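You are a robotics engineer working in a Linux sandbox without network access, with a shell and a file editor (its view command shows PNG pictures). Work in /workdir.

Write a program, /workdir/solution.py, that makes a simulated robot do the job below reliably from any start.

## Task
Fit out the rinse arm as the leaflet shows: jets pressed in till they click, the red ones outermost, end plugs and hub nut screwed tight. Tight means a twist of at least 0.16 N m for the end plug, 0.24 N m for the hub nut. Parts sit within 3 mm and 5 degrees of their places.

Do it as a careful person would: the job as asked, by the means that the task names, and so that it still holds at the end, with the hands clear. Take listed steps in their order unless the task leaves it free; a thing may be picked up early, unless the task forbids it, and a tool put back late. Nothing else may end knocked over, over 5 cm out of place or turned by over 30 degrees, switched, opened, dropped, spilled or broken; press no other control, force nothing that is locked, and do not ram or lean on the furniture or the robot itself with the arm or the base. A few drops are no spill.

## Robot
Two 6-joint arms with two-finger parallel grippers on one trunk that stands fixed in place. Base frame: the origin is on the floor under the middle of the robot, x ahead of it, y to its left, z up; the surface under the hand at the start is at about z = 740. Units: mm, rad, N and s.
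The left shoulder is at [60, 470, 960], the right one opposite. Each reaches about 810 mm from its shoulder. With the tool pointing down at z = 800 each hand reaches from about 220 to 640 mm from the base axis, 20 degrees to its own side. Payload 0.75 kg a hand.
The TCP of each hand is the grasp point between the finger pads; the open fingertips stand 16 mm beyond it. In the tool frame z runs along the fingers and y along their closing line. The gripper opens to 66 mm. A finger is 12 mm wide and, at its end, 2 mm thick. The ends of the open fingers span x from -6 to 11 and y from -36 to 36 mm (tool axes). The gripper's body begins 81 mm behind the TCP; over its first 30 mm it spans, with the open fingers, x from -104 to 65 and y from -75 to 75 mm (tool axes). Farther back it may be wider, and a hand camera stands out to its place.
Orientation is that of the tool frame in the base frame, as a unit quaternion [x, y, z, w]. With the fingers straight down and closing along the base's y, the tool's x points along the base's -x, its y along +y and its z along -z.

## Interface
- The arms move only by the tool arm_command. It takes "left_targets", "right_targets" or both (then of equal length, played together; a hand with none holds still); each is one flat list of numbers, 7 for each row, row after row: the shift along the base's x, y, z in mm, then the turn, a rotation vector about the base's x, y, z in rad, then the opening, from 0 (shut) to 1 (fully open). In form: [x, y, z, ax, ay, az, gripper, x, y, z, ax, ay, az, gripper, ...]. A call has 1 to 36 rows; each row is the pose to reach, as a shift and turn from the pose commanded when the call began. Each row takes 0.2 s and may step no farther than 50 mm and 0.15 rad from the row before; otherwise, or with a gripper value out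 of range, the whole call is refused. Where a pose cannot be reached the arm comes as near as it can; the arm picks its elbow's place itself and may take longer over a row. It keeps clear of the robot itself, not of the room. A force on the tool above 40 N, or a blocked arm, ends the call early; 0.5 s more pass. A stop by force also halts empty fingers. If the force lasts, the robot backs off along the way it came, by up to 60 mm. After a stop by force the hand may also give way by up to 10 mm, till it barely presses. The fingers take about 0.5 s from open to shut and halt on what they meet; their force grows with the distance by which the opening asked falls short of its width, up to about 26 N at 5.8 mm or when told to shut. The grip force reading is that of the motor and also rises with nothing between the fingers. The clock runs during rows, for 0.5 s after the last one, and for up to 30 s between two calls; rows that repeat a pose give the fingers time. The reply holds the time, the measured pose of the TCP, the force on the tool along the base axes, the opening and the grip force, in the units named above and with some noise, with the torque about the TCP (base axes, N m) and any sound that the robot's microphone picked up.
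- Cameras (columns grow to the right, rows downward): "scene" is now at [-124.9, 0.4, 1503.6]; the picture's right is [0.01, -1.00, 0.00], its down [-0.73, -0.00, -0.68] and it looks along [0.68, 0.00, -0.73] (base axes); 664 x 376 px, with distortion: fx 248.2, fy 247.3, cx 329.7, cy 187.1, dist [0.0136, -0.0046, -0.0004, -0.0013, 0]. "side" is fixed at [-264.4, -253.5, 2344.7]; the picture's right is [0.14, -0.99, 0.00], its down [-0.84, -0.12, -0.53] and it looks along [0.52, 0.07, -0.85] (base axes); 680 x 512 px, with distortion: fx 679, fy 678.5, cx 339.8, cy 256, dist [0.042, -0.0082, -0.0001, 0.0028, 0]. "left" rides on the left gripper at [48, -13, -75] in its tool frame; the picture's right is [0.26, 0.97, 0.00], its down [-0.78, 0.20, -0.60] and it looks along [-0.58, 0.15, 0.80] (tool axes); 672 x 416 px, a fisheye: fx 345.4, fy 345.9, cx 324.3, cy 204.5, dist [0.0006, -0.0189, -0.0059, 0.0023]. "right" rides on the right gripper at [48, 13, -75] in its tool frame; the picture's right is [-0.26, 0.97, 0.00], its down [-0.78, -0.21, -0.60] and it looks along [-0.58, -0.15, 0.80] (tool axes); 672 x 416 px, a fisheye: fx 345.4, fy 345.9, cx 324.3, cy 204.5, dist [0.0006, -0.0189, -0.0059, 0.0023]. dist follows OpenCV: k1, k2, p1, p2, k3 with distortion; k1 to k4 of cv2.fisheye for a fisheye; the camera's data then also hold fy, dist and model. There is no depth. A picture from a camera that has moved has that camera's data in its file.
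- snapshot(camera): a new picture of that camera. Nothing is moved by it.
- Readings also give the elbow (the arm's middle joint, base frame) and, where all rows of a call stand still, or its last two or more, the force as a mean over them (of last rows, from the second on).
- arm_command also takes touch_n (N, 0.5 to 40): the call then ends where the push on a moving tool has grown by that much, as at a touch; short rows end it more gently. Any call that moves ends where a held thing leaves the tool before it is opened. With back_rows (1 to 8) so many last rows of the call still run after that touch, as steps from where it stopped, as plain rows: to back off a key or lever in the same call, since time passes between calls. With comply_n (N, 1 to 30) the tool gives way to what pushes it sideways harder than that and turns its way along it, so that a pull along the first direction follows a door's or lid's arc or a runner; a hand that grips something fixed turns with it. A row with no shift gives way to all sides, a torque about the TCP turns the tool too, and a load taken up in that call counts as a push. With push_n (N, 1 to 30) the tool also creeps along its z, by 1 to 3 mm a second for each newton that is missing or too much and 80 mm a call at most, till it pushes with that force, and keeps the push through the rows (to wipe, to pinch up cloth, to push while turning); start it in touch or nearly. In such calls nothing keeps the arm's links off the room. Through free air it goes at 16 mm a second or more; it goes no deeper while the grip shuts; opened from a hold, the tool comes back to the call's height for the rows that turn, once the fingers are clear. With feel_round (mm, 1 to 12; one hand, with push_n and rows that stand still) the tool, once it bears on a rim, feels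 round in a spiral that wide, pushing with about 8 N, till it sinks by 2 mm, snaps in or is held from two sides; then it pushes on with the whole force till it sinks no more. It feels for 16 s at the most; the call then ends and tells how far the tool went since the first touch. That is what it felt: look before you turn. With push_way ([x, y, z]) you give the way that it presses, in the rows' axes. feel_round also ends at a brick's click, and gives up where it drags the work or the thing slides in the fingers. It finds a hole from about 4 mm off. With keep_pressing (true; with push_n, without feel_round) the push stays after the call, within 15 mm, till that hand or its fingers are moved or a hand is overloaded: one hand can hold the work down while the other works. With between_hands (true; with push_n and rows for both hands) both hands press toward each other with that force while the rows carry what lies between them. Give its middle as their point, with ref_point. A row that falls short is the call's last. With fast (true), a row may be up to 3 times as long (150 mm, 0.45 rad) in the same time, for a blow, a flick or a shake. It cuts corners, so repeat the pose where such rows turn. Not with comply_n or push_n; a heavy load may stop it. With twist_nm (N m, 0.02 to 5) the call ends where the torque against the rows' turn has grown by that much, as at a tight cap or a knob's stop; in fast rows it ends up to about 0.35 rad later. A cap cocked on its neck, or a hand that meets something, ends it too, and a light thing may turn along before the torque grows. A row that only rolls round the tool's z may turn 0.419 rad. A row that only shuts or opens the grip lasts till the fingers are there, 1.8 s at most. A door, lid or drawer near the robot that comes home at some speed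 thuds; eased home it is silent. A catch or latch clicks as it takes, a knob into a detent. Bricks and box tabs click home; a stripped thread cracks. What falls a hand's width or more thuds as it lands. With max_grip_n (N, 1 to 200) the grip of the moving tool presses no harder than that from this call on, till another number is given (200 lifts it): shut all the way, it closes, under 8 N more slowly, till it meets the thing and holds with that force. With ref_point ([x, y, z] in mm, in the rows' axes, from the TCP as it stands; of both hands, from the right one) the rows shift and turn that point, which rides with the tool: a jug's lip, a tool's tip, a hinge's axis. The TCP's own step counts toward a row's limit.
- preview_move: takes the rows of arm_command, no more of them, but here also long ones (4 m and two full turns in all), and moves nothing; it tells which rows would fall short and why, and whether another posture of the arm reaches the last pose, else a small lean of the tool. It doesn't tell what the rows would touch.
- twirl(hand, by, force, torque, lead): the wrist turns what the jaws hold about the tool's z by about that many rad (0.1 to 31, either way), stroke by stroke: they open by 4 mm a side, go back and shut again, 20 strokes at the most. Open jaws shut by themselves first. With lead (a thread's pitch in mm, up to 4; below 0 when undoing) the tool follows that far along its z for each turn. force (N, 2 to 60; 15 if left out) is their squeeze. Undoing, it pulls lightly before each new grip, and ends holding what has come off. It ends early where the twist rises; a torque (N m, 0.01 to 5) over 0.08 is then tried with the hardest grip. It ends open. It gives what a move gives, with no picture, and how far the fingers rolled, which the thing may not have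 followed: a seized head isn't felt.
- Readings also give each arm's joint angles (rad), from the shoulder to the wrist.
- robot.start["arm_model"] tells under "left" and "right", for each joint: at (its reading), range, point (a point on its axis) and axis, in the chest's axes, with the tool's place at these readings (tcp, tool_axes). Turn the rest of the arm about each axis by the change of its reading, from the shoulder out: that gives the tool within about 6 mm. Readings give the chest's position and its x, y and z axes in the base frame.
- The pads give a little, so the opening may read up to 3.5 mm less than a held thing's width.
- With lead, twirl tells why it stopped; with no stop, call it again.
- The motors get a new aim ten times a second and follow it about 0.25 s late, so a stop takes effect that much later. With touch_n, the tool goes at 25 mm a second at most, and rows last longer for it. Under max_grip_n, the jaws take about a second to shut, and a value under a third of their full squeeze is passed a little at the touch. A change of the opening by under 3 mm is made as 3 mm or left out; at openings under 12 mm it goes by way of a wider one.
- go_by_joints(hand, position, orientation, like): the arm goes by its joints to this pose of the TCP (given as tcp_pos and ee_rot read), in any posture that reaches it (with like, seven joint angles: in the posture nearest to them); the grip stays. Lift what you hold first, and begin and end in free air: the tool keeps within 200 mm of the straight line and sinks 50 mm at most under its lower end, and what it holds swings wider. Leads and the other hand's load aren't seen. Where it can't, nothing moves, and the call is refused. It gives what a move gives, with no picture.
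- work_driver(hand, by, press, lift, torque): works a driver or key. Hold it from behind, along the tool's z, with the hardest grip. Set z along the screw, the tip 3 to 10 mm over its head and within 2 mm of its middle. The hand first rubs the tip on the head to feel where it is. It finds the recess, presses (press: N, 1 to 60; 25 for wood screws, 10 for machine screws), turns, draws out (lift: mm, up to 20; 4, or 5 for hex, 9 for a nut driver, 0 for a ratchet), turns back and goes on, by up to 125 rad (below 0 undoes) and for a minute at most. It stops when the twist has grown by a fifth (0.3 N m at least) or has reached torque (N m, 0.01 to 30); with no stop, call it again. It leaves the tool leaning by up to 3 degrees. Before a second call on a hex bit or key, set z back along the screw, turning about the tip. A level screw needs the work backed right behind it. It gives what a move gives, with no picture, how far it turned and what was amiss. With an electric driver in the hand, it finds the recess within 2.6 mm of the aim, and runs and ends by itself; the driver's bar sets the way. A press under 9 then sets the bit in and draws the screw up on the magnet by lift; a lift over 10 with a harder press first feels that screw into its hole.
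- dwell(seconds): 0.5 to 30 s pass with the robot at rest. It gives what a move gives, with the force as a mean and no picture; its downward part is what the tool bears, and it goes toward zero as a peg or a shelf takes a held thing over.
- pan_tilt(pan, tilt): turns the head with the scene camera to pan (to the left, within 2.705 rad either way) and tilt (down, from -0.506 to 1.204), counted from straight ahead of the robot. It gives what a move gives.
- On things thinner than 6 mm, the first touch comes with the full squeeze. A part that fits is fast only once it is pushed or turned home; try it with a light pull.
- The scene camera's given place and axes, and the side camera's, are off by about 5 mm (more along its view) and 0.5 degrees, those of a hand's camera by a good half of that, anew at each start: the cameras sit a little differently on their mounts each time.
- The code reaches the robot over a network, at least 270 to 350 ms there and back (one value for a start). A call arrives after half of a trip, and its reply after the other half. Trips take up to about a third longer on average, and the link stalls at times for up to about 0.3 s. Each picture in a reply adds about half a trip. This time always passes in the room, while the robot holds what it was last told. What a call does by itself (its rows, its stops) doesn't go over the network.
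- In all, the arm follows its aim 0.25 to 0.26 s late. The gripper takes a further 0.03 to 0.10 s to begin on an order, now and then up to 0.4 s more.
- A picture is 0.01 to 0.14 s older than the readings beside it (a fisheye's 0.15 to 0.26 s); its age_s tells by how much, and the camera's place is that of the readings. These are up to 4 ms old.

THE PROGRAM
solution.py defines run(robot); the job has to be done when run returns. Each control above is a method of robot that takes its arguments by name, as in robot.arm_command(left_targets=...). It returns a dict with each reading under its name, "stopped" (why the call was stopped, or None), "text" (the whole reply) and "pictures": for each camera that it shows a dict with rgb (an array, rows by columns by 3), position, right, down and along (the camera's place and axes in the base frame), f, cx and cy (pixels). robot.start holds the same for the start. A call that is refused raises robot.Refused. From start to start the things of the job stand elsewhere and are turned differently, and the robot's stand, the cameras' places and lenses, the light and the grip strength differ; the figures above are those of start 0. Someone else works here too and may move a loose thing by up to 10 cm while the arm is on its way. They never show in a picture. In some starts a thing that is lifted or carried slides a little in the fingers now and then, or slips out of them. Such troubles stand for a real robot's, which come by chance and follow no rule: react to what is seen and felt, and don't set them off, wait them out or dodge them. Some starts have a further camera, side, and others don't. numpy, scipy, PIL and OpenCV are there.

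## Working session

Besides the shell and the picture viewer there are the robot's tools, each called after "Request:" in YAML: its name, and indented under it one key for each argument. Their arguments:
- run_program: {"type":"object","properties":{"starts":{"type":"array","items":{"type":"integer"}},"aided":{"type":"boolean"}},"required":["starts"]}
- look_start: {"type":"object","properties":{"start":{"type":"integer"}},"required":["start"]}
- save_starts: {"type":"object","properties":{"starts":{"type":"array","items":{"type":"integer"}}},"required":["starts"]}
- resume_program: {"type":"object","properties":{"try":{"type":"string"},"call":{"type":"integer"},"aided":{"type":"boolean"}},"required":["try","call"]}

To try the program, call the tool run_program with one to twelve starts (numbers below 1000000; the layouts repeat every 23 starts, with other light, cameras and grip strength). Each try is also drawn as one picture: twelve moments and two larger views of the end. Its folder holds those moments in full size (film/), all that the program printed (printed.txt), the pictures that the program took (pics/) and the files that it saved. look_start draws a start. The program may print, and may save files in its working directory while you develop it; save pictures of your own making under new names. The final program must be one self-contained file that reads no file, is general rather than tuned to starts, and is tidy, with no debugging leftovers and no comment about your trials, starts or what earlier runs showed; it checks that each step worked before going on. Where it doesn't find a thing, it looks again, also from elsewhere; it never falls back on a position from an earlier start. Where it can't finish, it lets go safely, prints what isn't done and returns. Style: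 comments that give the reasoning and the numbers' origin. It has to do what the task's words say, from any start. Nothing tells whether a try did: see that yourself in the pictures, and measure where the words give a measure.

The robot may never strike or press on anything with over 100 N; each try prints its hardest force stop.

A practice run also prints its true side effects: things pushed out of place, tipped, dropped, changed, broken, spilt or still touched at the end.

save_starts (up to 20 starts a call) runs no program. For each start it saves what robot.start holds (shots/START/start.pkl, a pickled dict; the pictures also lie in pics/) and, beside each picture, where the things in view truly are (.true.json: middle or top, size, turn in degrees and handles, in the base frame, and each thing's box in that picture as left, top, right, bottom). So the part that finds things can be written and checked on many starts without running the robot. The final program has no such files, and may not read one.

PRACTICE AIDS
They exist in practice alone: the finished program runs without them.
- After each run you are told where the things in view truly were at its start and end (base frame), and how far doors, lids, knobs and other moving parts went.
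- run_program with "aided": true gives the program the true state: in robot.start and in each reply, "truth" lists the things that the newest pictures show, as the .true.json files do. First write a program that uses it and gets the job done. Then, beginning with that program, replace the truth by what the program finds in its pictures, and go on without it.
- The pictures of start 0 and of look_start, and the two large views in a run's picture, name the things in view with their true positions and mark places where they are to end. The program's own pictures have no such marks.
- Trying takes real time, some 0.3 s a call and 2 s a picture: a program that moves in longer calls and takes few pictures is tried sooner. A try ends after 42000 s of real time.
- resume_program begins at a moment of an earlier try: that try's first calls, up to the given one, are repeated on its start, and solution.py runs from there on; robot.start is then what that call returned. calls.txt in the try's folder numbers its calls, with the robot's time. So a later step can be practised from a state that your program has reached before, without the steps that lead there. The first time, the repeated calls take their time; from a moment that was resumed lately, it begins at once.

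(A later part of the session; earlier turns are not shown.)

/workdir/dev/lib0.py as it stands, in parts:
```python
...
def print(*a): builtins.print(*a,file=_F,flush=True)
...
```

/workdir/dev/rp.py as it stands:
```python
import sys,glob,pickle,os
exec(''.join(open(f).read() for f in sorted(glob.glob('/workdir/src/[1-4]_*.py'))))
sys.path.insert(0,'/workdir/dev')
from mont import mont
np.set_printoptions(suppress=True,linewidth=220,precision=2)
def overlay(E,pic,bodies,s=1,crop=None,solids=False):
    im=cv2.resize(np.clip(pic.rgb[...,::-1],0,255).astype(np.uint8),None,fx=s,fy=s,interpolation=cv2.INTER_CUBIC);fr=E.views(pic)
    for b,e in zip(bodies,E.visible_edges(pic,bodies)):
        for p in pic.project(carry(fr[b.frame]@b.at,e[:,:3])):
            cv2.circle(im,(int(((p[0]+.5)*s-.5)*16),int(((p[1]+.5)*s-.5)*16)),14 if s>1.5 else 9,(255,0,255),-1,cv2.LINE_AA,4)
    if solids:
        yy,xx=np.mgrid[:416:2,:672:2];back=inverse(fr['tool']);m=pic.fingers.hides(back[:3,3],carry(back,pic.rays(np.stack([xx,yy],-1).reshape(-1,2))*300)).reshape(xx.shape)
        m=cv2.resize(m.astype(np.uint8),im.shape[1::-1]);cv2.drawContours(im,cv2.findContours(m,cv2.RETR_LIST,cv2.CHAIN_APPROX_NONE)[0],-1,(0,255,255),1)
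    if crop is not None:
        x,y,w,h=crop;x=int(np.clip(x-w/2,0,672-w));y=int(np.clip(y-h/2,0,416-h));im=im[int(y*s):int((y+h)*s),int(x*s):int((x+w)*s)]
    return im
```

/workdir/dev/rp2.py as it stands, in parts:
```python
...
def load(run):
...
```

```bash
cd /workdir; cat dev/xlib.py; cat dev/e7.py
```

```text
D=np.radians
def radial(side,p): return np.arctan2(p[1]-SHOULDER[side][1],p[0]-SHOULDER[side][0])
def aim(target,yaw,pitch,back):
    R=tool_axes(yaw,pitch);return pose(np.array(target)-back*R[:,2],R)
def strain(side,tool):
    q=solve_joints(side,tool);reach=np.linalg.norm(wrist_offset(side,tool))
    return max(reach-570,0)**2/15**2+max(.5-q[4],0)**2/.2**2+max(abs(q[3])-1.5,0)**2/.8**2+max(abs(q[5])-2,0)**2/.7**2
def best_yaw(side,p,pitch):
    r=radial(side,p);ys=r+D(np.arange(-100,101,5));c=[strain(side,aim(p,y,pitch,16))+.1*(y-r)**2 for y in ys];dbg('yaw',np.degrees(ys[np.argmin(c)]-r),min(c));return ys[np.argmin(c)]
class X:
    def __init__(s,robot,resume=False):
        s.r=Recorder(robot);s.E=Estimate();s.A={h:Arm(s.r,s.E,h) for h in SHOULDER};s.filled=set();s.fitted=[];s.n=0
    def bar(s,y=0,z=0): return carry(s.E.frame('bar'),[0,y,z])
    def park(s,h): s.A[h].jump(pose([330,430 if h=='left' else -430,950],tool_axes(0,0)))
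    def show(s,pic,bodies,name):
        im=cv2.resize(np.clip(pic.rgb[...,::-1],0,255).astype(np.uint8),None,fx=2,fy=2,interpolation=cv2.INTER_CUBIC);fr=s.E.views(pic)
        for b,e in zip(bodies,s.E.visible_edges(pic,bodies)):
            for p in pic.project(carry(fr[b.frame]@b.at,e[:,:3])): cv2.circle(im,(int((p[0]*2+.5)*16),int((p[1]*2+.5)*16)),12,(255,0,255),-1,cv2.LINE_AA,4)
        cv2.imwrite(f'o{ncall():03d}_{name}.jpg',im)
        _pk.dump((s.E.state,s.E.covariance,s.E.anchor,pic.side,pic.joints,[(b.frame,b.at) for b in bodies]),open(f's{ncall():03d}.pkl','wb'))
    def calib(s,h):
        a=s.A[h];E=s.E
        views=[lambda:pose([420,-200,980],tool_axes(D(10),D(30))),lambda:aim(s.bar(-60),D(70),D(25),100),lambda:aim(s.bar(40),D(20),D(40),110),lambda:aim(s.bar(-120),D(-30),D(15),100)] if h=='right' else \
              [lambda:pose([430,40,980],tool_axes(D(-25),D(35))),lambda:aim(s.bar(135),D(-5),D(40),110),lambda:aim(s.bar(150),D(-70),D(45),100)]
        for v in views:
            a.travel(v(),860);pic=a.picture();f=Body(pic.fingers,'tool');E.fit(pic,[f],(20,14,8,4,2));b=Body(bar_shape(()),'bar');ok=lock_on_bar(E,pic,[b])
            dbg('calib',h,ok,f.support,b.support,b.seen,'off',E.part(h)[0]*100,'rest',E.part(h)[2]*[1,1,1,100,100,100],'bar',E.state[36:]);s.show(pic,[b,f],'cal')
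    def true(s,name,near):
        c=[t for t in s.r.truth if name in t['name']]
        if not c: return None
        t=min(c,key=lambda t:np.hypot(t['centre'][0]-near[0],t['centre'][1]-near[1]));return t
    def pick(s,h,kind,place,yaw,pitch,tip=None,force=200):
        a=s.A[h];E=s.E;yaw=best_yaw(h,np.add(place,[0,0,740]),pitch) if yaw is None else yaw;R=tool_axes(yaw,pitch);tip=2+3.5*np.sin(pitch) if tip is None else tip
        b=Body(kind.seated,'table',pose(place),(4,4,.3,0,0,0))
        def grasp(): return pose(carry(E.frame('table'),b.at[:3,3])+tip*UP-R@[5,0,16],R)
        a.opening=min(66,2*kind.radius+18)
        a.travel(raised(grasp(),80),860)
        for back in(60,28):
            g=grasp();a.move(nudged(g,-R[:,2]*back*.5+UP*back*.6),pace=20);pic=a.picture();E.fit(pic,[b],(12,8,5,3,2,1.5));dbg('look',kind.name,b.at[:3,3],b.support,b.seen,b.doubt[:3],'rest',E.part(h)[2]*[1,1,1,100,100,100]);s.show(pic,[b],'pick')
        g=grasp();n=ncall();dbg('at grasp',a.approach(g,[5,0,16],1),ncall()-n,a.force)
        pic=a.picture();E.fit(pic,[b],(6,4,3,2,1.5));dbg('look',kind.name,b.at[:3,3],b.support,b.seen,b.doubt[:3]);s.show(pic,[b],'pick')
        at=inverse(a.tool)@E.frame('table')@b.at;dbg('in tool',at[:3,3]);at[1,3]=0
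        a.grip(0,force);dbg('grip',a.gap,a.reply[h+'_finger_force'],a.force,a.tool[:3,3]-g[:3,3])
        s.held=Body(kind.whole,'tool',at,(2,1,2,.03,.08,.03));s.kind=kind
        a.move(raised(g,12),pace=6);dbg('lift',a.gap,a.force,a.short*1000);a.move(raised(g,60),pace=20);s.inhand(h)
    def inhand(s,h,bar=False):
        a=s.A[h];pic=a.picture();B=[s.held]+([Body(bar_shape(s.filled),'bar')] if bar else [])+(s.fitted if bar else [])
        s.E.fit(pic,B,(10,6,4,3,2,1.5));w=a.tool@s.held.at;t=s.true(s.kind.name.split()[-1],w[:3,3]);c=carry(w,[0,0,(s.kind.height-(8 if s.kind.stem else 0))/2])
        dbg(ncall(),'held',s.held.at[:3,3],'axis',np.degrees(w[:2,2]),'sup',np.array([b.support for b in B]),[round(b.seen) for b in B],'doubt',s.held.doubt*[1,1,1,57,57,57],'gap',a.gap,'c',c,'true',t and (t['centre'],t['tilt']),'rest',s.E.part(h)[2]*[1,1,1,100,100,100]);s.show(pic,B,'held')
    def over(s,target,yaw,pitch):
        R=tool_axes(yaw,pitch);ax=R@s.held.at[:3,2];v=np.cross(ax,UP);R=turn(unit(v)*np.arcsin(np.linalg.norm(v)))@R
        return pose(target-R@s.held.at[:3,3],R)
    def press(s,h,goal,point,F0,F1,rows=4,hold=2,tq0=0,tq1=0):
        a=s.A[h];q=s.E.joints(h,goal);J=jacobian(h,q,point);C=[]
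        for f,t in zip(np.linspace(F0,F1,rows+1)[1:],np.linspace(tq0,tq1,rows+1)[1:]):
            dq=J.T@np.r_[0,0,-f/1000,0,0,t]/STIFFNESS;sag,fr=sag_and_friction(h,q);C.append(chain(h,q-sag+fr*np.clip(dq/.002,-1,1)+dq)[0])
        st=a.play(C+C[-1:]*hold);dbg(ncall(),'press',F1,st,'d',a.tool[:3,3]-goal[:3,3],np.degrees(turn_between(goal,a.tool)),'F',a.force,a.torque,'gap',a.gap);return st
    def inbar(s,h): return (inverse(s.E.frame('bar'))@s.A[h].tool@s.held.at)[:3,3]
    def relay(s,kind,place,spot,pitch,force=200):
        a=s.A['left'];s.pick('left',kind,place,None,D(pitch),force=force,tip=6 if kind is BUSH else None);t=carry(s.E.frame('table'),spot);yaw=best_yaw('left',t,D(pitch))
        a.travel(s.over(t+UP*15,yaw,D(pitch)),880);a.move(s.over(t-UP*.5,yaw,D(pitch)),pace=4);dbg('down',a.force);a.grip(min(66,2*kind.radius+16));a.move(raised(a.tool,60));s.park('left')
    def lower(s,h,y,yaw,pitch,zs):
        a=s.A[h]
        for z in zs:
            g=s.over(s.bar(y,z),yaw,pitch);a.move(g,pace=3);dbg(ncall(),z,s.inbar(h),a.force,a.gap)
        return g
    def stroke(s,h,y,z,y0,y1,pitch,F=3,drop=0,pace=.1):
        a=s.A[h];n=int(abs(y1-y0)/pace)+1;C=[];before=a.joints
        for k in range(1,n+1):
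            g=s.over(s.bar(y,z-drop*k/n),y0+(y1-y0)*k/n,pitch);q=s.E.joints(h,g);dq=jacobian(h,q,s.bar(y,z)).T@np.r_[0,0,-F/1000,0,0,0]/STIFFNESS
            C.append(chain(h,a.joint_command(q,before)+dq)[0]);before=q
        st=a.play(C+C[-1:]*3);tq=a.torque+np.cross(a.tool[:3,3]-s.bar(y,z),a.force)/1000
        dbg(ncall(),'stroke',np.degrees(y1),s.inbar(h),'lag',np.degrees(turn_between(g,a.tool)),(before-a.joints)*1000,'F',a.force,'tq',tq,'tz',float(tq@a.tool[:3,2]),a.gap)
    def relax(s,h):
        a=s.A[h];a.relax()
    def put(s,h,kind,y,yaw,pitch,hover,start,zs,F):
        a=s.A[h];a.travel(s.over(s.bar(y,hover),yaw,pitch),890);s.inhand(h,True)
        P=s.held.at[:3,3];n=ncall();dbg('appr',a.approach(s.over(s.bar(y,start),yaw,pitch),P,.6),ncall()-n)
        for k in range(4): a.steer(P,np.r_[s.bar(y)[:2],carry(a.tool,P)[2]-2],.5);dbg(s.inbar(h),a.force)
        s.inhand(h,True);dbg(s.inbar(h))
        g=s.lower(h,y,yaw,pitch,zs) if zs else None
        for f0,f in zip([0,*F],F): s.press(h,g,s.bar(y,zs[-1]),f0,f);dbg(s.inbar(h))
        s.inhand(h,True);dbg(s.inbar(h));return g
    def look(s,h,kind,y,z):
        a=s.A[h];pic=a.picture();b=Body(kind.seated,'bar',pose([0,y,z]),(1,1,2,.02,.02,0));B=[b,Body(bar_shape(s.filled|{y}),'bar')]+s.fitted;s.E.fit(pic,B);s.show(pic,B,'left');dbg(ncall(),'left at',b.at[:3,3],b.at[:2,2]*57,b.support,s.true(kind.name,s.bar(y)));return b.at[:3,3]
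    def leave(s,h,kind,y,z):
        a=s.A[h];s.relax(h);a.grip(min(66,2*kind.radius+14));a.move(raised(a.tool,45),pace=10);s.look(h,kind,y,z)
    def tips(s,h,y,z,yaw,pitch,gap,F):
        a=s.A[h];R=tool_axes(yaw,pitch);g=pose(s.bar(y,z)-R@[8,0,16],R);a.opening=gap;a.move(raised(g,30));a.move(raised(g,5),pace=8);a.move(g,pace=3);dbg('tips',a.gap,a.tool[:3,3]-g[:3,3],a.force)
        for f0,f in zip([0,*F],F): s.press(h,g,s.bar(y,z),f0,f)
        s.relax(h);a.move(raised(g,40),pace=10);a.grip(60)
def resume(robot,path):
    r=Recorder(robot);s=revive(open(path,'rb').read(),r);s.r=r;return s
def run(robot):
    s=resume(robot,'/workdir/runs/021_start0/c067.pkl');h='left';a=s.A[h];p=D(45);y=187;yaw0=radial(h,s.bar(y));z=3.3
    def ny(): a.picture();dbg('   plug yaw',s.true('plug',s.bar(y))['yaw'])
    def back(y0,z):
        a.relax();a.grip(38);s.stroke(h,y,z+1,y0,yaw0+D(40),p,0,pace=.13);z=s.look(h,PLUG,y,z)[2]
        for _ in range(2): a.steer(s.held.at[:3,3],s.bar(y,z))
        dbg('steered',s.inbar(h));a.grip(0);ny();return z
    while z>.75:
        s.stroke(h,y,z,yaw0+D(40),yaw0-D(40),p,0,.3);z=back(yaw0-D(40),z-.3)
    checkpoint(s)
    for k in range(3):
        for t in range(40,-40,-10): s.stroke(h,y,z,yaw0+D(t),yaw0+D(t-10),p,0,0,.05);ny()
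        z=back(yaw0-D(40),z-.2)
```

View /workdir/start0/pics/000_scene.png

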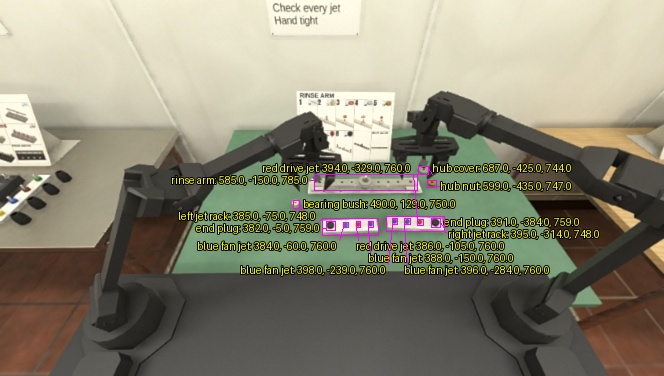

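View /workdir/start0/pics/000_side.png

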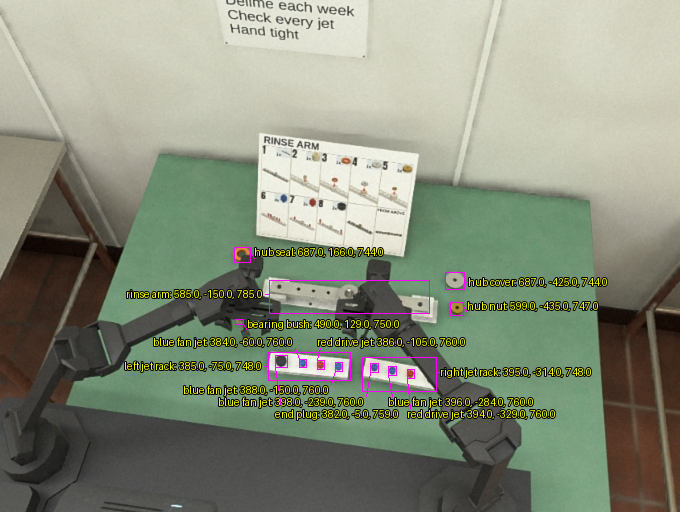

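```bash
cd /workdir; head -c 2500 truths.txt; echo; ls shots/0 shots/0/pics; ls runs; cat dev/t5.py dev/z.py dev/rp2.py dev/mont.py; for i in 1 2 3 4 5 6; do echo "--e$i"; cat dev/e$i.py; done
```

```text
== 0 [349.5, 44.5, 1002.1] [348.0, -230.9, 1050.6] [-0.0, -0.0, 960.0] [0.005, 0.82] [1.0, 0.0004, 0.0]
    bearing bush [490.0, 129.0, 750.0] [25.0, 25.0, 20.0] -87.0 [740.0, 760.0]
    blue fan jet [384.0, -60.0, 760.0] [18.0, 18.0, 25.0] -88.0 [748.0, 773.0]
    blue fan jet [388.0, -150.0, 760.0] [18.0, 18.0, 25.0] -88.0 [748.0, 773.0]
    blue fan jet [396.0, -284.0, 760.0] [18.0, 18.0, 25.0] -93.0 [748.0, 773.0]
    blue fan jet [398.0, -239.0, 760.0] [18.0, 18.0, 25.0] -93.0 [748.0, 773.0]
    end plug [382.0, -5.0, 759.0] [28.0, 28.0, 22.0] -88.0 [748.0, 770.0]
    end plug [391.0, -384.0, 759.0] [28.0, 28.0, 22.0] -93.0 [748.0, 770.0]
    hub cover [687.0, -425.0, 744.0] [50.0, 50.0, 8.0] -95.0 [740.0, 748.0]
    hub nut [599.0, -435.0, 747.0] [32.0, 32.0, 15.0] -127.0 [740.0, 755.0]
    hub seal [687.0, 166.0, 744.0] [44.0, 44.0, 9.0] -125.0 [740.0, 749.0]
    left jet rack [385.0, -75.0, 748.0] [200.0, 50.0, 16.0] -88.0 [740.0, 756.0]
    red drive jet [386.0, -105.0, 760.0] [18.0, 18.0, 25.0] -88.0 [748.0, 773.0]
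    red drive jet [394.0, -329.0, 760.0] [18.0, 18.0, 25.0] -93.0 [748.0, 773.0]
    right jet rack [395.0, -314.0, 748.0] [200.0, 50.0, 16.0] -93.0 [740.0, 756.0]
    rinse arm [585.0, -150.0, 785.0] [420.0, 54.0, 62.0] -90.0 [754.0, 816.0]
== 1 [339.8, 94.6, 967.6] [339.1, -244.4, 1090.3] [-0.0, -0.1, 960.1] [-0.38, 0.785] [1.0, 0.0004, 0.0]
    bearing bush [556.0, 140.0, 750.0] [25.0, 25.0, 20.0] -81.0 [740.0, 760.0]
    blue fan jet [403.0, -145.0, 760.0] [18.0, 18.0, 25.0] -109.0 [748.0, 773.0]
    blue fan jet [412.0, -264.0, 760.0] [18.0, 18.0, 25.0] -66.0 [748.0, 773.0]
    blue fan jet [431.0, -305.0, 760.0] [18.0, 18.0, 25.0] -66.0 [748.0, 773.0]
    blue fan jet [432.0, -59.0, 760.0] [18.0, 18.0, 25.0] -109.0 [748.0, 773.0]
    end plug [449.0, -7.0, 759.0] [28.0, 28.0, 22.0] -109.0 [748.0, 770.0]
    end plug [472.0, -396.0, 759.0] [28.0, 28.0, 22.0] -66.0 [748.0, 770.0]
    hub cover [686.0, -492.0, 744.0] [50.0, 50.0, 8.0] -103.0 [740.0, 748.0]
    hub nut [514.0, -485.0, 747.0] [32.0, 32.0, 15.0] -126.0 [740.0, 755.0]
    hub seal [651.0, 155.0, 744.0] [44.0, 44.0, 9.0] -73.0 [740.0, 749.0]
    left jet rack [427.0, -74.0, 748.0] [200.0, 50.0, 16.0] -109.0 [740.0, 756.0]
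    red drive jet [417.0, -102.0, 760.0] [18.0, 18.0, 25.0] -109.0 [748.0, 773.0]
    red drive jet [449.0, -346.0, 760.0] [18.0, 18.0, 25.0] -66.0 [748.0, 773.0]
    right jet rack [443.0, -332.0, 748.0] [200.0, 50.0, 16.0] -66.0 [740.0, 756.0]
    rin
shots/0:
pics
start.pkl

shots/0/pics:
000_left.json
000_left.png
000_left.true.json
000_right.json
000_right.png
000_right.true.json
000_scene.json
000_scene.png
000_scene.true.json
000_side.json
000_side.png
000_side.true.json
003_start0
004_start0
005_start0
005_start3
006_start0
006_start3
006_start7
007_start0
008_start0
009_start0
010_start0
011_start0
012_start0
013_start0
014_start0
015_start0
016_start0
017_start0
018_start0
019_start0
020_start0
021_start0
022_start0
from rp2 import *
d,L=load('011')
for gam in(.6,1,1.5,2.2):
  o=[]
  for i,y in((36,-95),(45,-95),(76,95),(116,135)):
    E,pic,B=state(d,L,i);pic.rgb=np.float32(255*(pic.rgb/255)**gam)
    b=Body(BLUE.whole if y<100 else RED.whole,'tool',B[0][1],(2,1,2,.02,.02,.02));bar=Body(bar_shape([y]),'bar');E.arrive(pic);E.fit(pic,[b,bar],(3,2,1.5,1.5));w=inverse(E.frame('bar'))@E.tool('right',pic.joints)@b.at;o+=[w[:3,3]-[0,y,0],round(b.support,2)]
  print(gam,*o)
E,pic,B=state(d,L,45)
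b=Body(bar_shape([-95]),'bar');e=E.visible_edges(pic,[b])[0];px,n,l=pic.outline(e,E.views(pic)['bar']);k=(e[:,9]==1)&(np.abs(e[:,1]+135)<10);o,f=pic.find_edges(px[k],n[k],e[k,9],None,2);st=np.arange(-4,4.1,.5)
print(pic.across(pic.rgb,px[k]+o[:,None]*n[k],n[k],st).mean((0,2)).round(),o.mean())
from rp2 import *
d,L=load(sys.argv[1]);out=[]
for i in map(int,sys.argv[2:]):
    E,pic,B=state(d,L,i);c=pic.project(carry(E.views(pic)[B[0][0]]@B[0][1],[0,0,6.]))
    im=overlay(E,pic,[],2.6,(*c,160,150));out.append((255*(im/255)**.7).astype(np.uint8))
mont(out,cols=4)
from rp import *
def load(run):
    d=glob.glob(f'/workdir/runs/{run}*')[0];L=[];f=open(d+'/log.pkl','rb')
    while True:
        try:L.append(pickle.load(f))
        except EOFError:break
    files=sorted(p for p in glob.glob(d+'/pics/*.png') if not os.path.basename(p).startswith('000'));k=0
    for n,kw,o in L:
        if n=='snapshot': o['file']=files[k] if k<len(files) else None;k+=1
    return d,L
def rgb(o): return cv2.imread(o['file'])[...,::-1]
def state(d,L,i):
    st,cov,an,side,q,B=pickle.load(open(f'{d}/s{i:03d}.pkl','rb'));E=Estimate();E.state,E.covariance,E.anchor,E.bar_known=st,cov,an,True
    j=i
    while side+'_finger_gap' not in L[j][2]:j-=1
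    return E,Picture({**L[i][2]['pictures'][side],'rgb':rgb(L[i][2])},side,q,L[j][2][side+'_finger_gap']),B
import sys,cv2,numpy as np,os
def mont(files,out='/tmp/m.png',cols=2,rot=True,scale=1.0,crop=None):
    ims=[]
    for f in files:
        im=cv2.imread(f) if isinstance(f,str) else f
        if crop: im=im[crop[1]:crop[3],crop[0]:crop[2]]
        if rot: im=cv2.rotate(im,cv2.ROTATE_180)
        im=cv2.resize(im,None,fx=scale,fy=scale,interpolation=cv2.INTER_CUBIC)
        if isinstance(f,str): cv2.putText(im,os.path.basename(f)[:-4],(3,14),0,0.5,(255,0,255),1)
        ims.append(im)
    h=max(i.shape[0] for i in ims);w=max(i.shape[1] for i in ims)
    ims=[cv2.copyMakeBorder(i,0,h-i.shape[0],0,w-i.shape[1],0) for i in ims]
    while len(ims)%cols: ims.append(np.zeros_like(ims[0]))
    cv2.imwrite(out,np.vstack([np.hstack(ims[i:i+cols]) for i in range(0,len(ims),cols)]))
if __name__=='__main__':
    import argparse
    a=argparse.ArgumentParser();a.add_argument('f',nargs='+');a.add_argument('-o',default='/tmp/m.png');a.add_argument('-c',type=int,default=2);a.add_argument('-s',type=float,default=1);a.add_argument('-n',action='store_true');a.add_argument('--crop',type=int,nargs=4)
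    a=a.parse_args();mont(a.f,a.o,a.c,not a.n,a.s,a.crop)
--e1
def run(robot):
    s=X(robot);s.park('left');s.A['right'].jump(pose([420,-200,980],tool_axes(D(10),D(30))));s.calib('right');a=s.A['right']
    for kind,place,y,pitch in((BLUE,[398,-239,16],-95,15),(BLUE,[396,-284,16],95,30),(RED,[394,-329,16],135,38)):
        pitch=D(pitch);s.pick('right',kind,place,None,pitch)
        yaw=radial('right',s.bar(y))
        a.travel(s.over(s.bar(y,24),yaw,pitch),860);s.inhand('right',True)
        dbg('settle',a.settle(s.over(s.bar(y,10),yaw,pitch)),a.force,a.joints)
        for z in(7,5,3,1):
            g=s.over(s.bar(y,z),yaw,pitch);a.move(g,pace=1.5);dbg(ncall(),z,a.tool[:3,3]-g[:3,3],a.force,a.torque)
        s.inhand('right',True);g=s.over(s.bar(y,0),yaw,pitch)
        for f in range(3,25,3):
            if s.press('right',g,s.bar(y,0),f-3,f) or 'click' in a.reply['text']: break
        s.inhand('right',True);a.move(g);a.grip(34);a.move(raised(g,40),pace=10);pic=a.picture();dbg(s.true('jet',s.bar(y)))
        s.filled.add(y);s.fitted.append(Body(kind.seated,'bar',pose([0,y,0])))
--e2
def run(robot):
    s=X(robot);s.park('left');s.A['right'].jump(pose([420,-200,980],tool_axes(D(10),D(30))));s.calib('right');E=s.E
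    def close(h,kind,place,pitches,dy=0):
        a=s.A[h];yaw=radial(h,place)+D(dy)
        for i,p in enumerate(pitches):
            g=raised(aim(carry(E.frame('table'),place)+UP*kind.height,yaw,D(p),14+2),8)
            a.travel(g,860 if i==0 else g[2,3]+10);pic=a.picture();s.show(pic,[Body(kind.seated,'table',pose(place))],kind.name.split()[0]+kind.name.split()[1]);dbg(a.joints,a.short*1000)
    close('right',RED,[394,-329,16],(0,25,45),45);close('right',PLUG,[391,-384,16],(0,25,45),45);close('right',NUT,[599,-435,0],(10,25,45));close('right',COVER,[687,-425,0],(30,45))
    for kind,place,y in((RED,[394,-329,16],-95),(PLUG,[391,-384,16],95)):
        a=s.A['right'];s.pick('right',kind,place,radial('right',place)+D(50),D(45))
        g=a.tool;a.move(raised(g,-48),pace=20);a.move(raised(g,-58),pace=3);a.grip(50);a.move(raised(g,40))
    s.park('right');s.calib('left')
    close('left',BUSH,[490,129,0],(0,20,45));close('left',SEAL,[687,166,0],(38,48))
--e3
def run(robot):
    s=X(robot);s.park('right');s.A['left'].jump(pose([430,40,980],tool_axes(D(-25),D(35))));s.calib('left');a=s.A['right']
    s.relay(BUSH,[490,129,0],[480,-30,0],28)
    s.calib('right');yaw=radial('right',s.bar());h='right'
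    def put(kind,pitch,hover,start,zs,F):
        a.travel(s.over(s.bar(0,hover),yaw,pitch),890);s.inhand(h,True)
        dbg('settle',a.settle(s.over(s.bar(0,start),yaw,pitch)),a.force,a.joints)
        g=s.lower(h,0,yaw,pitch,zs);s.inhand(h,True);dbg(s.inbar(h))
        for f in F: s.press(h,g,s.bar(0,0),f-3,f);dbg(s.inbar(h))
        s.inhand(h,True);dbg(s.inbar(h));return g
    def leave(kind,g,z):
        a.move(g);a.grip(min(66,2*kind.radius+14));a.move(raised(g,50),pace=10);pic=a.picture();b=Body(kind.seated,'bar',pose([0,0,z]),(1,1,2,.02,.02,0));B=[b,Body(bar_shape(()),'bar')]+s.fitted;s.E.fit(pic,B);s.show(pic,B,'left');dbg('left at',b.at[:3,3],b.support,s.true(kind.name,s.bar()));s.fitted.append(Body(kind.seated,'bar',pose([0,0,z])))
    s.pick(h,BUSH,[480,-30,0],None,D(22),tip=14);leave(BUSH,put(BUSH,D(22),56,44,(40,36,25,13,9,5,1,-1),(3,6,9)),-1)
    s.park('right');s.relay(SEAL,[687,166,0],[480,-30,0],36,8)
    s.pick(h,SEAL,[480,-30,0],None,D(22),force=8);leave(SEAL,put(SEAL,D(22),56,22,(18,15,12,10),(3,6,9)),10)
    s.pick(h,COVER,[687,-425,0],None,D(25));leave(COVER,put(COVER,D(25),56,44,(40,36,30,24,21,19),(3,6)),19)
    p=D(22);s.pick(h,NUT,[599,-435,0],None,p,tip=6.5);yaw0=yaw;yaw=yaw0+D(50)
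    put(NUT,p,56,44,(42,40,38,36),(3,))
    for k in range(6):
        z=s.inbar(h)[2];s.stroke(h,0,z,yaw0+D(50),yaw0,p);s.stroke(h,0,z,yaw0,yaw0-D(50),p);s.inhand(h,True);z=s.inbar(h)[2]
        a.grip(44);s.stroke(h,0,z,yaw0-D(50),yaw0+D(50),p,0);a.grip(0)
--e4
def run(robot):
    dbg('fs',_os.path.exists('/workdir/truths.txt'),_os.getcwd(),__name__)
    s=X(robot);s.park('right');s.A['left'].jump(pose([430,40,980],tool_axes(D(-25),D(35))));s.calib('left');a=s.A['right']
    s.relay(BUSH,[490,129,0],[480,-30,0],28)
    s.calib('right');yaw=radial('right',s.bar());h='right';p=D(22)
    s.pick(h,BUSH,[480,-30,0],None,p,tip=14);s.put(h,BUSH,0,yaw,p,56,44,(36,13,9,3,-1),(6,12,18,24));s.leave(h,BUSH,0,-1)
    s.tips(h,0,19,yaw,p,15.5,(8,16,24));s.look(h,BUSH,0,-1);s.fitted.append(Body(BUSH.seated,'bar',pose([0,0,-1])))
    a.move(raised(a.tool,60));s.park('right');checkpoint(s);s.relay(SEAL,[687,166,0],[480,-30,0],36,2)
    s.pick(h,SEAL,[480,-30,0],None,p,force=2);s.put(h,SEAL,0,yaw,p,32,23,(20,18,15,12,10),(3,6));s.leave(h,SEAL,0,10)
    s.tips(h,0,19,yaw,p,33,(8,16));s.look(h,SEAL,0,10);s.fitted.append(Body(SEAL.seated,'bar',pose([0,0,10])));checkpoint(s)
    s.pick(h,COVER,[687,-425,0],None,D(25));a.travel(s.over(s.bar(0,56),yaw,D(25)),890);s.inhand(h,True);checkpoint(s)
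    s.put(h,COVER,0,yaw,D(25),56,44,(42,41,40,39),())
    checkpoint(s)
--e5
def run(robot):
    s=resume(robot,'/workdir/runs/018_start0/c102.pkl');h='right';a=s.A[h];yaw0=radial(h,s.bar());p=D(22);z=29
    def ny(): a.picture();dbg('   nut yaw',s.true('nut',s.bar())['yaw'])
    for k in range(3):
        s.stroke(h,0,z,yaw0+D(50),yaw0-D(35),p,0,0)
        a.relax();a.grip(42);s.stroke(h,0,z,yaw0-D(35),yaw0+D(50),p,0,pace=.13);s.look(h,NUT,0,z);a.grip(0);ny()
    checkpoint(s)
    for y in range(50,-10,-5): s.stroke(h,0,z,yaw0+D(y),yaw0+D(y-5),p,0,0,.05);ny()
    for y in range(-10,30,5): s.stroke(h,0,z,yaw0+D(y),yaw0+D(y+5),p,0,0,.05);ny()
--e6
def run(robot):
    s=X(robot);s.park('left');h='right';a=s.A[h];g=pose([585,-150,880],tool_axes(D(50),D(22)));a.jump(raised(g,20));a.move(g)
    def rows(q): a.play([chain(h,q+np.eye(6)[5]*r)[0] for r in(.03,-.03,.03,0,0)])
    def st(f,j,d,n):
        for _ in range(n): f(solve_joints(h,a.command)+np.eye(6)[j]*d/1000)
    st(rows,4,0,2);st(rows,4,3,6);st(rows,4,-3,7);st(rows,1,3,5);st(rows,0,1,6);st(rows,2,-3,7)
```

```bash
cd /workdir; cat dev/rp.py; python - <<'E'
import pickle,numpy as np
s=pickle.load(open('shots/0/start.pkl','rb'))
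for h in('left','right'):
    m=s['arm_model'][h];print(h,[j['range'] for j in m['joints']] if isinstance(m,dict) and 'joints' in m else m)
E
grep -h '>>' runs/0{11,12,13,18,21,22}_*/log.txt | sed -e 's/^ *>> [0-9]* //' -e 's/[0-9.-]\+/N/g' | sort | uniq -c | sort -rn | head -20; grep -B6 -A3 -i 'snap' runs/011_*/log.txt | cut -c1-170 | head -24
```

```text
import sys,glob,pickle,os
exec(''.join(open(f).read() for f in sorted(glob.glob('/workdir/src/[1-4]_*.py'))))
sys.path.insert(0,'/workdir/dev')
from mont import mont
np.set_printoptions(suppress=True,linewidth=220,precision=2)
def overlay(E,pic,bodies,s=1,crop=None,solids=False):
    im=cv2.resize(np.clip(pic.rgb[...,::-1],0,255).astype(np.uint8),None,fx=s,fy=s,interpolation=cv2.INTER_CUBIC);fr=E.views(pic)
    for b,e in zip(bodies,E.visible_edges(pic,bodies)):
        for p in pic.project(carry(fr[b.frame]@b.at,e[:,:3])):
            cv2.circle(im,(int(((p[0]+.5)*s-.5)*16),int(((p[1]+.5)*s-.5)*16)),14 if s>1.5 else 9,(255,0,255),-1,cv2.LINE_AA,4)
    if solids:
        yy,xx=np.mgrid[:416:2,:672:2];back=inverse(fr['tool']);m=pic.fingers.hides(back[:3,3],carry(back,pic.rays(np.stack([xx,yy],-1).reshape(-1,2))*300)).reshape(xx.shape)
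        m=cv2.resize(m.astype(np.uint8),im.shape[1::-1]);cv2.drawContours(im,cv2.findContours(m,cv2.RETR_LIST,cv2.CHAIN_APPROX_NONE)[0],-1,(0,255,255),1)
    if crop is not None:
        x,y,w,h=crop;x=int(np.clip(x-w/2,0,672-w));y=int(np.clip(y-h/2,0,416-h));im=im[int(y*s):int((y+h)*s),int(x*s):int((x+w)*s)]
    return im
left {'at': [0.97407, 0.60685, 0.0, 0.86638, -0.00017, 1.68791, 0.96883], 'range': [[-3.05433, 3.05433], [-1.81514, 1.22173], [0.0, 0.0], [0.03491, 3.10669], [-3.05433, 3.05433], [-1.8326, 2.19911], [-3.05433, 3.05433]], 'point': [[60.0, 470.0, -48.0], [60.0, 470.0, 0.0], [60.0, 470.0, 0.0], [183.6, 288.0, 212.5], [295.5, 123.4, 232.0], [351.4, 41.0, 241.7], [350.2, 42.7, 137.0]], 'axis': [[0.0, 0.0, -1.0], [0.8272, 0.5619, 0.0], [0.0, 0.0, 0.0], [0.8272, 0.5619, 0.0], [-0.5592, 0.8233, -0.0975], [0.8272, 0.5619, 0.0002], [0.0107, -0.0162, 0.9998]], 'slides': [False, False, False, False, False, False, False], 'tcp': [349.3, 44.3, 42.0], 'tool_axes': [[-0.9999, 0.0045, 0.01], [0.0047, 0.9999, 0.0162], [-0.0099, 0.0162, -0.9998]]}
right {'at': [0.69272, 0.05986, 0.0, 1.52943, 0.00052, 1.56818, 0.68958], 'range': [[-3.05433, 3.05433], [-1.81514, 1.22173], [0.0, 0.0], [0.03491, 3.10669], [-3.05433, 3.05433], [-1.8326, 2.19911], [-3.05433, 3.05433]], 'point': [[60.0, -470.0, -48.0], [60.0, -470.0, 0.0], [60.0, -470.0, 0.0], [119.6, -420.6, 295.9], [273.4, -292.8, 292.2], [350.4, -229.0, 290.3], [349.1, -230.0, 185.6]], 'axis': [[0.0, 0.0, 1.0], [-0.6387, 0.7695, 0.0], [0.0, 0.0, 0.0], [-0.6387, 0.7695, 0.0], [0.7693, 0.6386, -0.0185], [-0.6387, 0.7695, 0.0005], [-0.0125, -0.0098, -0.9999]], 'slides': [False, False, False, False, False, False, False], 'tcp': [347.9, -230.9, 90.6], 'tool_axes': [[-0.9999, -0.0023, 0.0117], [-0.0024, 1.0, -0.0097], [-0.0117, -0.0098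, -0.9999]]}
      3 stopped in row N (right hand): the force on the tool passed its limit at N N (the readings are from after the stop); the commanded pose is now the measured one
      3 heard: snap
      1 stopped in row N (right hand): the held thing left the tool; the commanded pose is now the measured one
      1 right hand out of reach, approached as far as the arm can: row N (row N: the arm can't take that pose from this posture; short by N mm and N rad)
32 7 [ 0.01  0.3  -1.02] [-11.5  -4.8   2.4] [-0.08  0.01  0.03]
33 5 [0.39 0.36 0.48] [1.6 0.6 1.5] [ 0.01 -0.13  0.03]
34 3 [-0.2  -0.49 -0.8 ] [-4.4 -2.1  3.1] [ 0.01  0.1  -0.03]
35 1 [ 0.63  0.25 -0.81] [-14.   -5.5   1.7] [ 0.03 -0.21  0.01]
36 held [ 7.84 -0.23 17.84] axis [-0.06 -0.3 ] sup [0.92 0.85] [221, 1179] doubt [0.17 0.12 0.4  0.76 0.76 1.65] gap 16.6 c [ 586.4  -243.78  777.27] true ([585.0, -245.0
37 press 3 None d [ 0.73 -0.2  -0.73] [-0.02 -0.01  0.12] F [4.  2.3 9.3] [ 0.13 -0.21 -0.02] gap 16.6
   >> 38 heard: snap
38 press 6 None d [ 1.07 -0.2  -1.34] [ 0.06 -0.21  0.12] F [ 9.   3.2 12. ] [-0.03  0.18 -0.05] gap 16.6
39 press 9 None d [ 1.2  -0.26 -1.39] [-0.03 -0.27  0.02] F [10.6  4.3 17.7] [ 0.05  0.27 -0.01] gap 16.6
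40 press 12 None d [ 1.29 -0.18 -1.52] [-0.04 -0.33  0.05] F [11.1  4.  24.6] [ 0.04  0.36 -0.07] gap 16.6
--
74 3 [1.16 0.45 2.26] [-5.7 -4.9  3.1] [-0.11  0.18 -0.02]
75 1 [0.6  0.33 1.  ] [1.2 1.1 2.2] [-0.12  0.06  0.06]
76 held [11.07 -0.24 21.28] axis [-0.47 -0.23] sup [0.79 0.88 0.  ] [220, 1021, 0] doubt [0.21 0.11 0.39 1.03 1.37 1.51] gap 16.6 c [585.3  -54.4  778.54] true ([584.0, -
77 press 3 None d [0.71 0.06 0.36] [ 0.05 -0.08  0.22] F [-0.7 -0.3  4.6] [-0.06 -0.02  0.04] gap 16.6
78 press 6 None d [0.71 0.02 0.18] [-0.19 -0.24  0.38] F [5.4 4.4 8.7] [-0.07  0.14  0.  ] gap 16.6
79 press 9 None d [ 0.71  0.14 -0.05] [-0.43 -0.44  0.49] F [ 7.4  5.  14.7] [0.   0.13 0.01] gap 16.4
   >> 80 heard: snap
80 press 12 None d [ 0.87  0.21 -1.37] [-0.18 -0.57  0.5 ] F [19.8 15.1 15.9] [0.01 0.05 0.01] gap 16.4
81 press 15 None d [-0.88 -1.04 -4.48] [-0.75 -0.15  0.62] F [ 8.6  6.1 18.6] [ 0.2  -0.43  0.1 ] gap 16.4
82 press 18 None d [-1.12 -1.37 -5.36] [-0.69  0.04  0.44] F [ 6.2  5.1 24.3] [ 0.31 -0.09  0.  ] gap 16.4
--
114 3 [1.43 1.6  5.51] [3.3 4.1 2.6] [-0.19  0.12  0.06]
115 1 [0.89 0.15 5.16] [-0.3  0.5  4. ] [-0.15  0.12  0.02]
```

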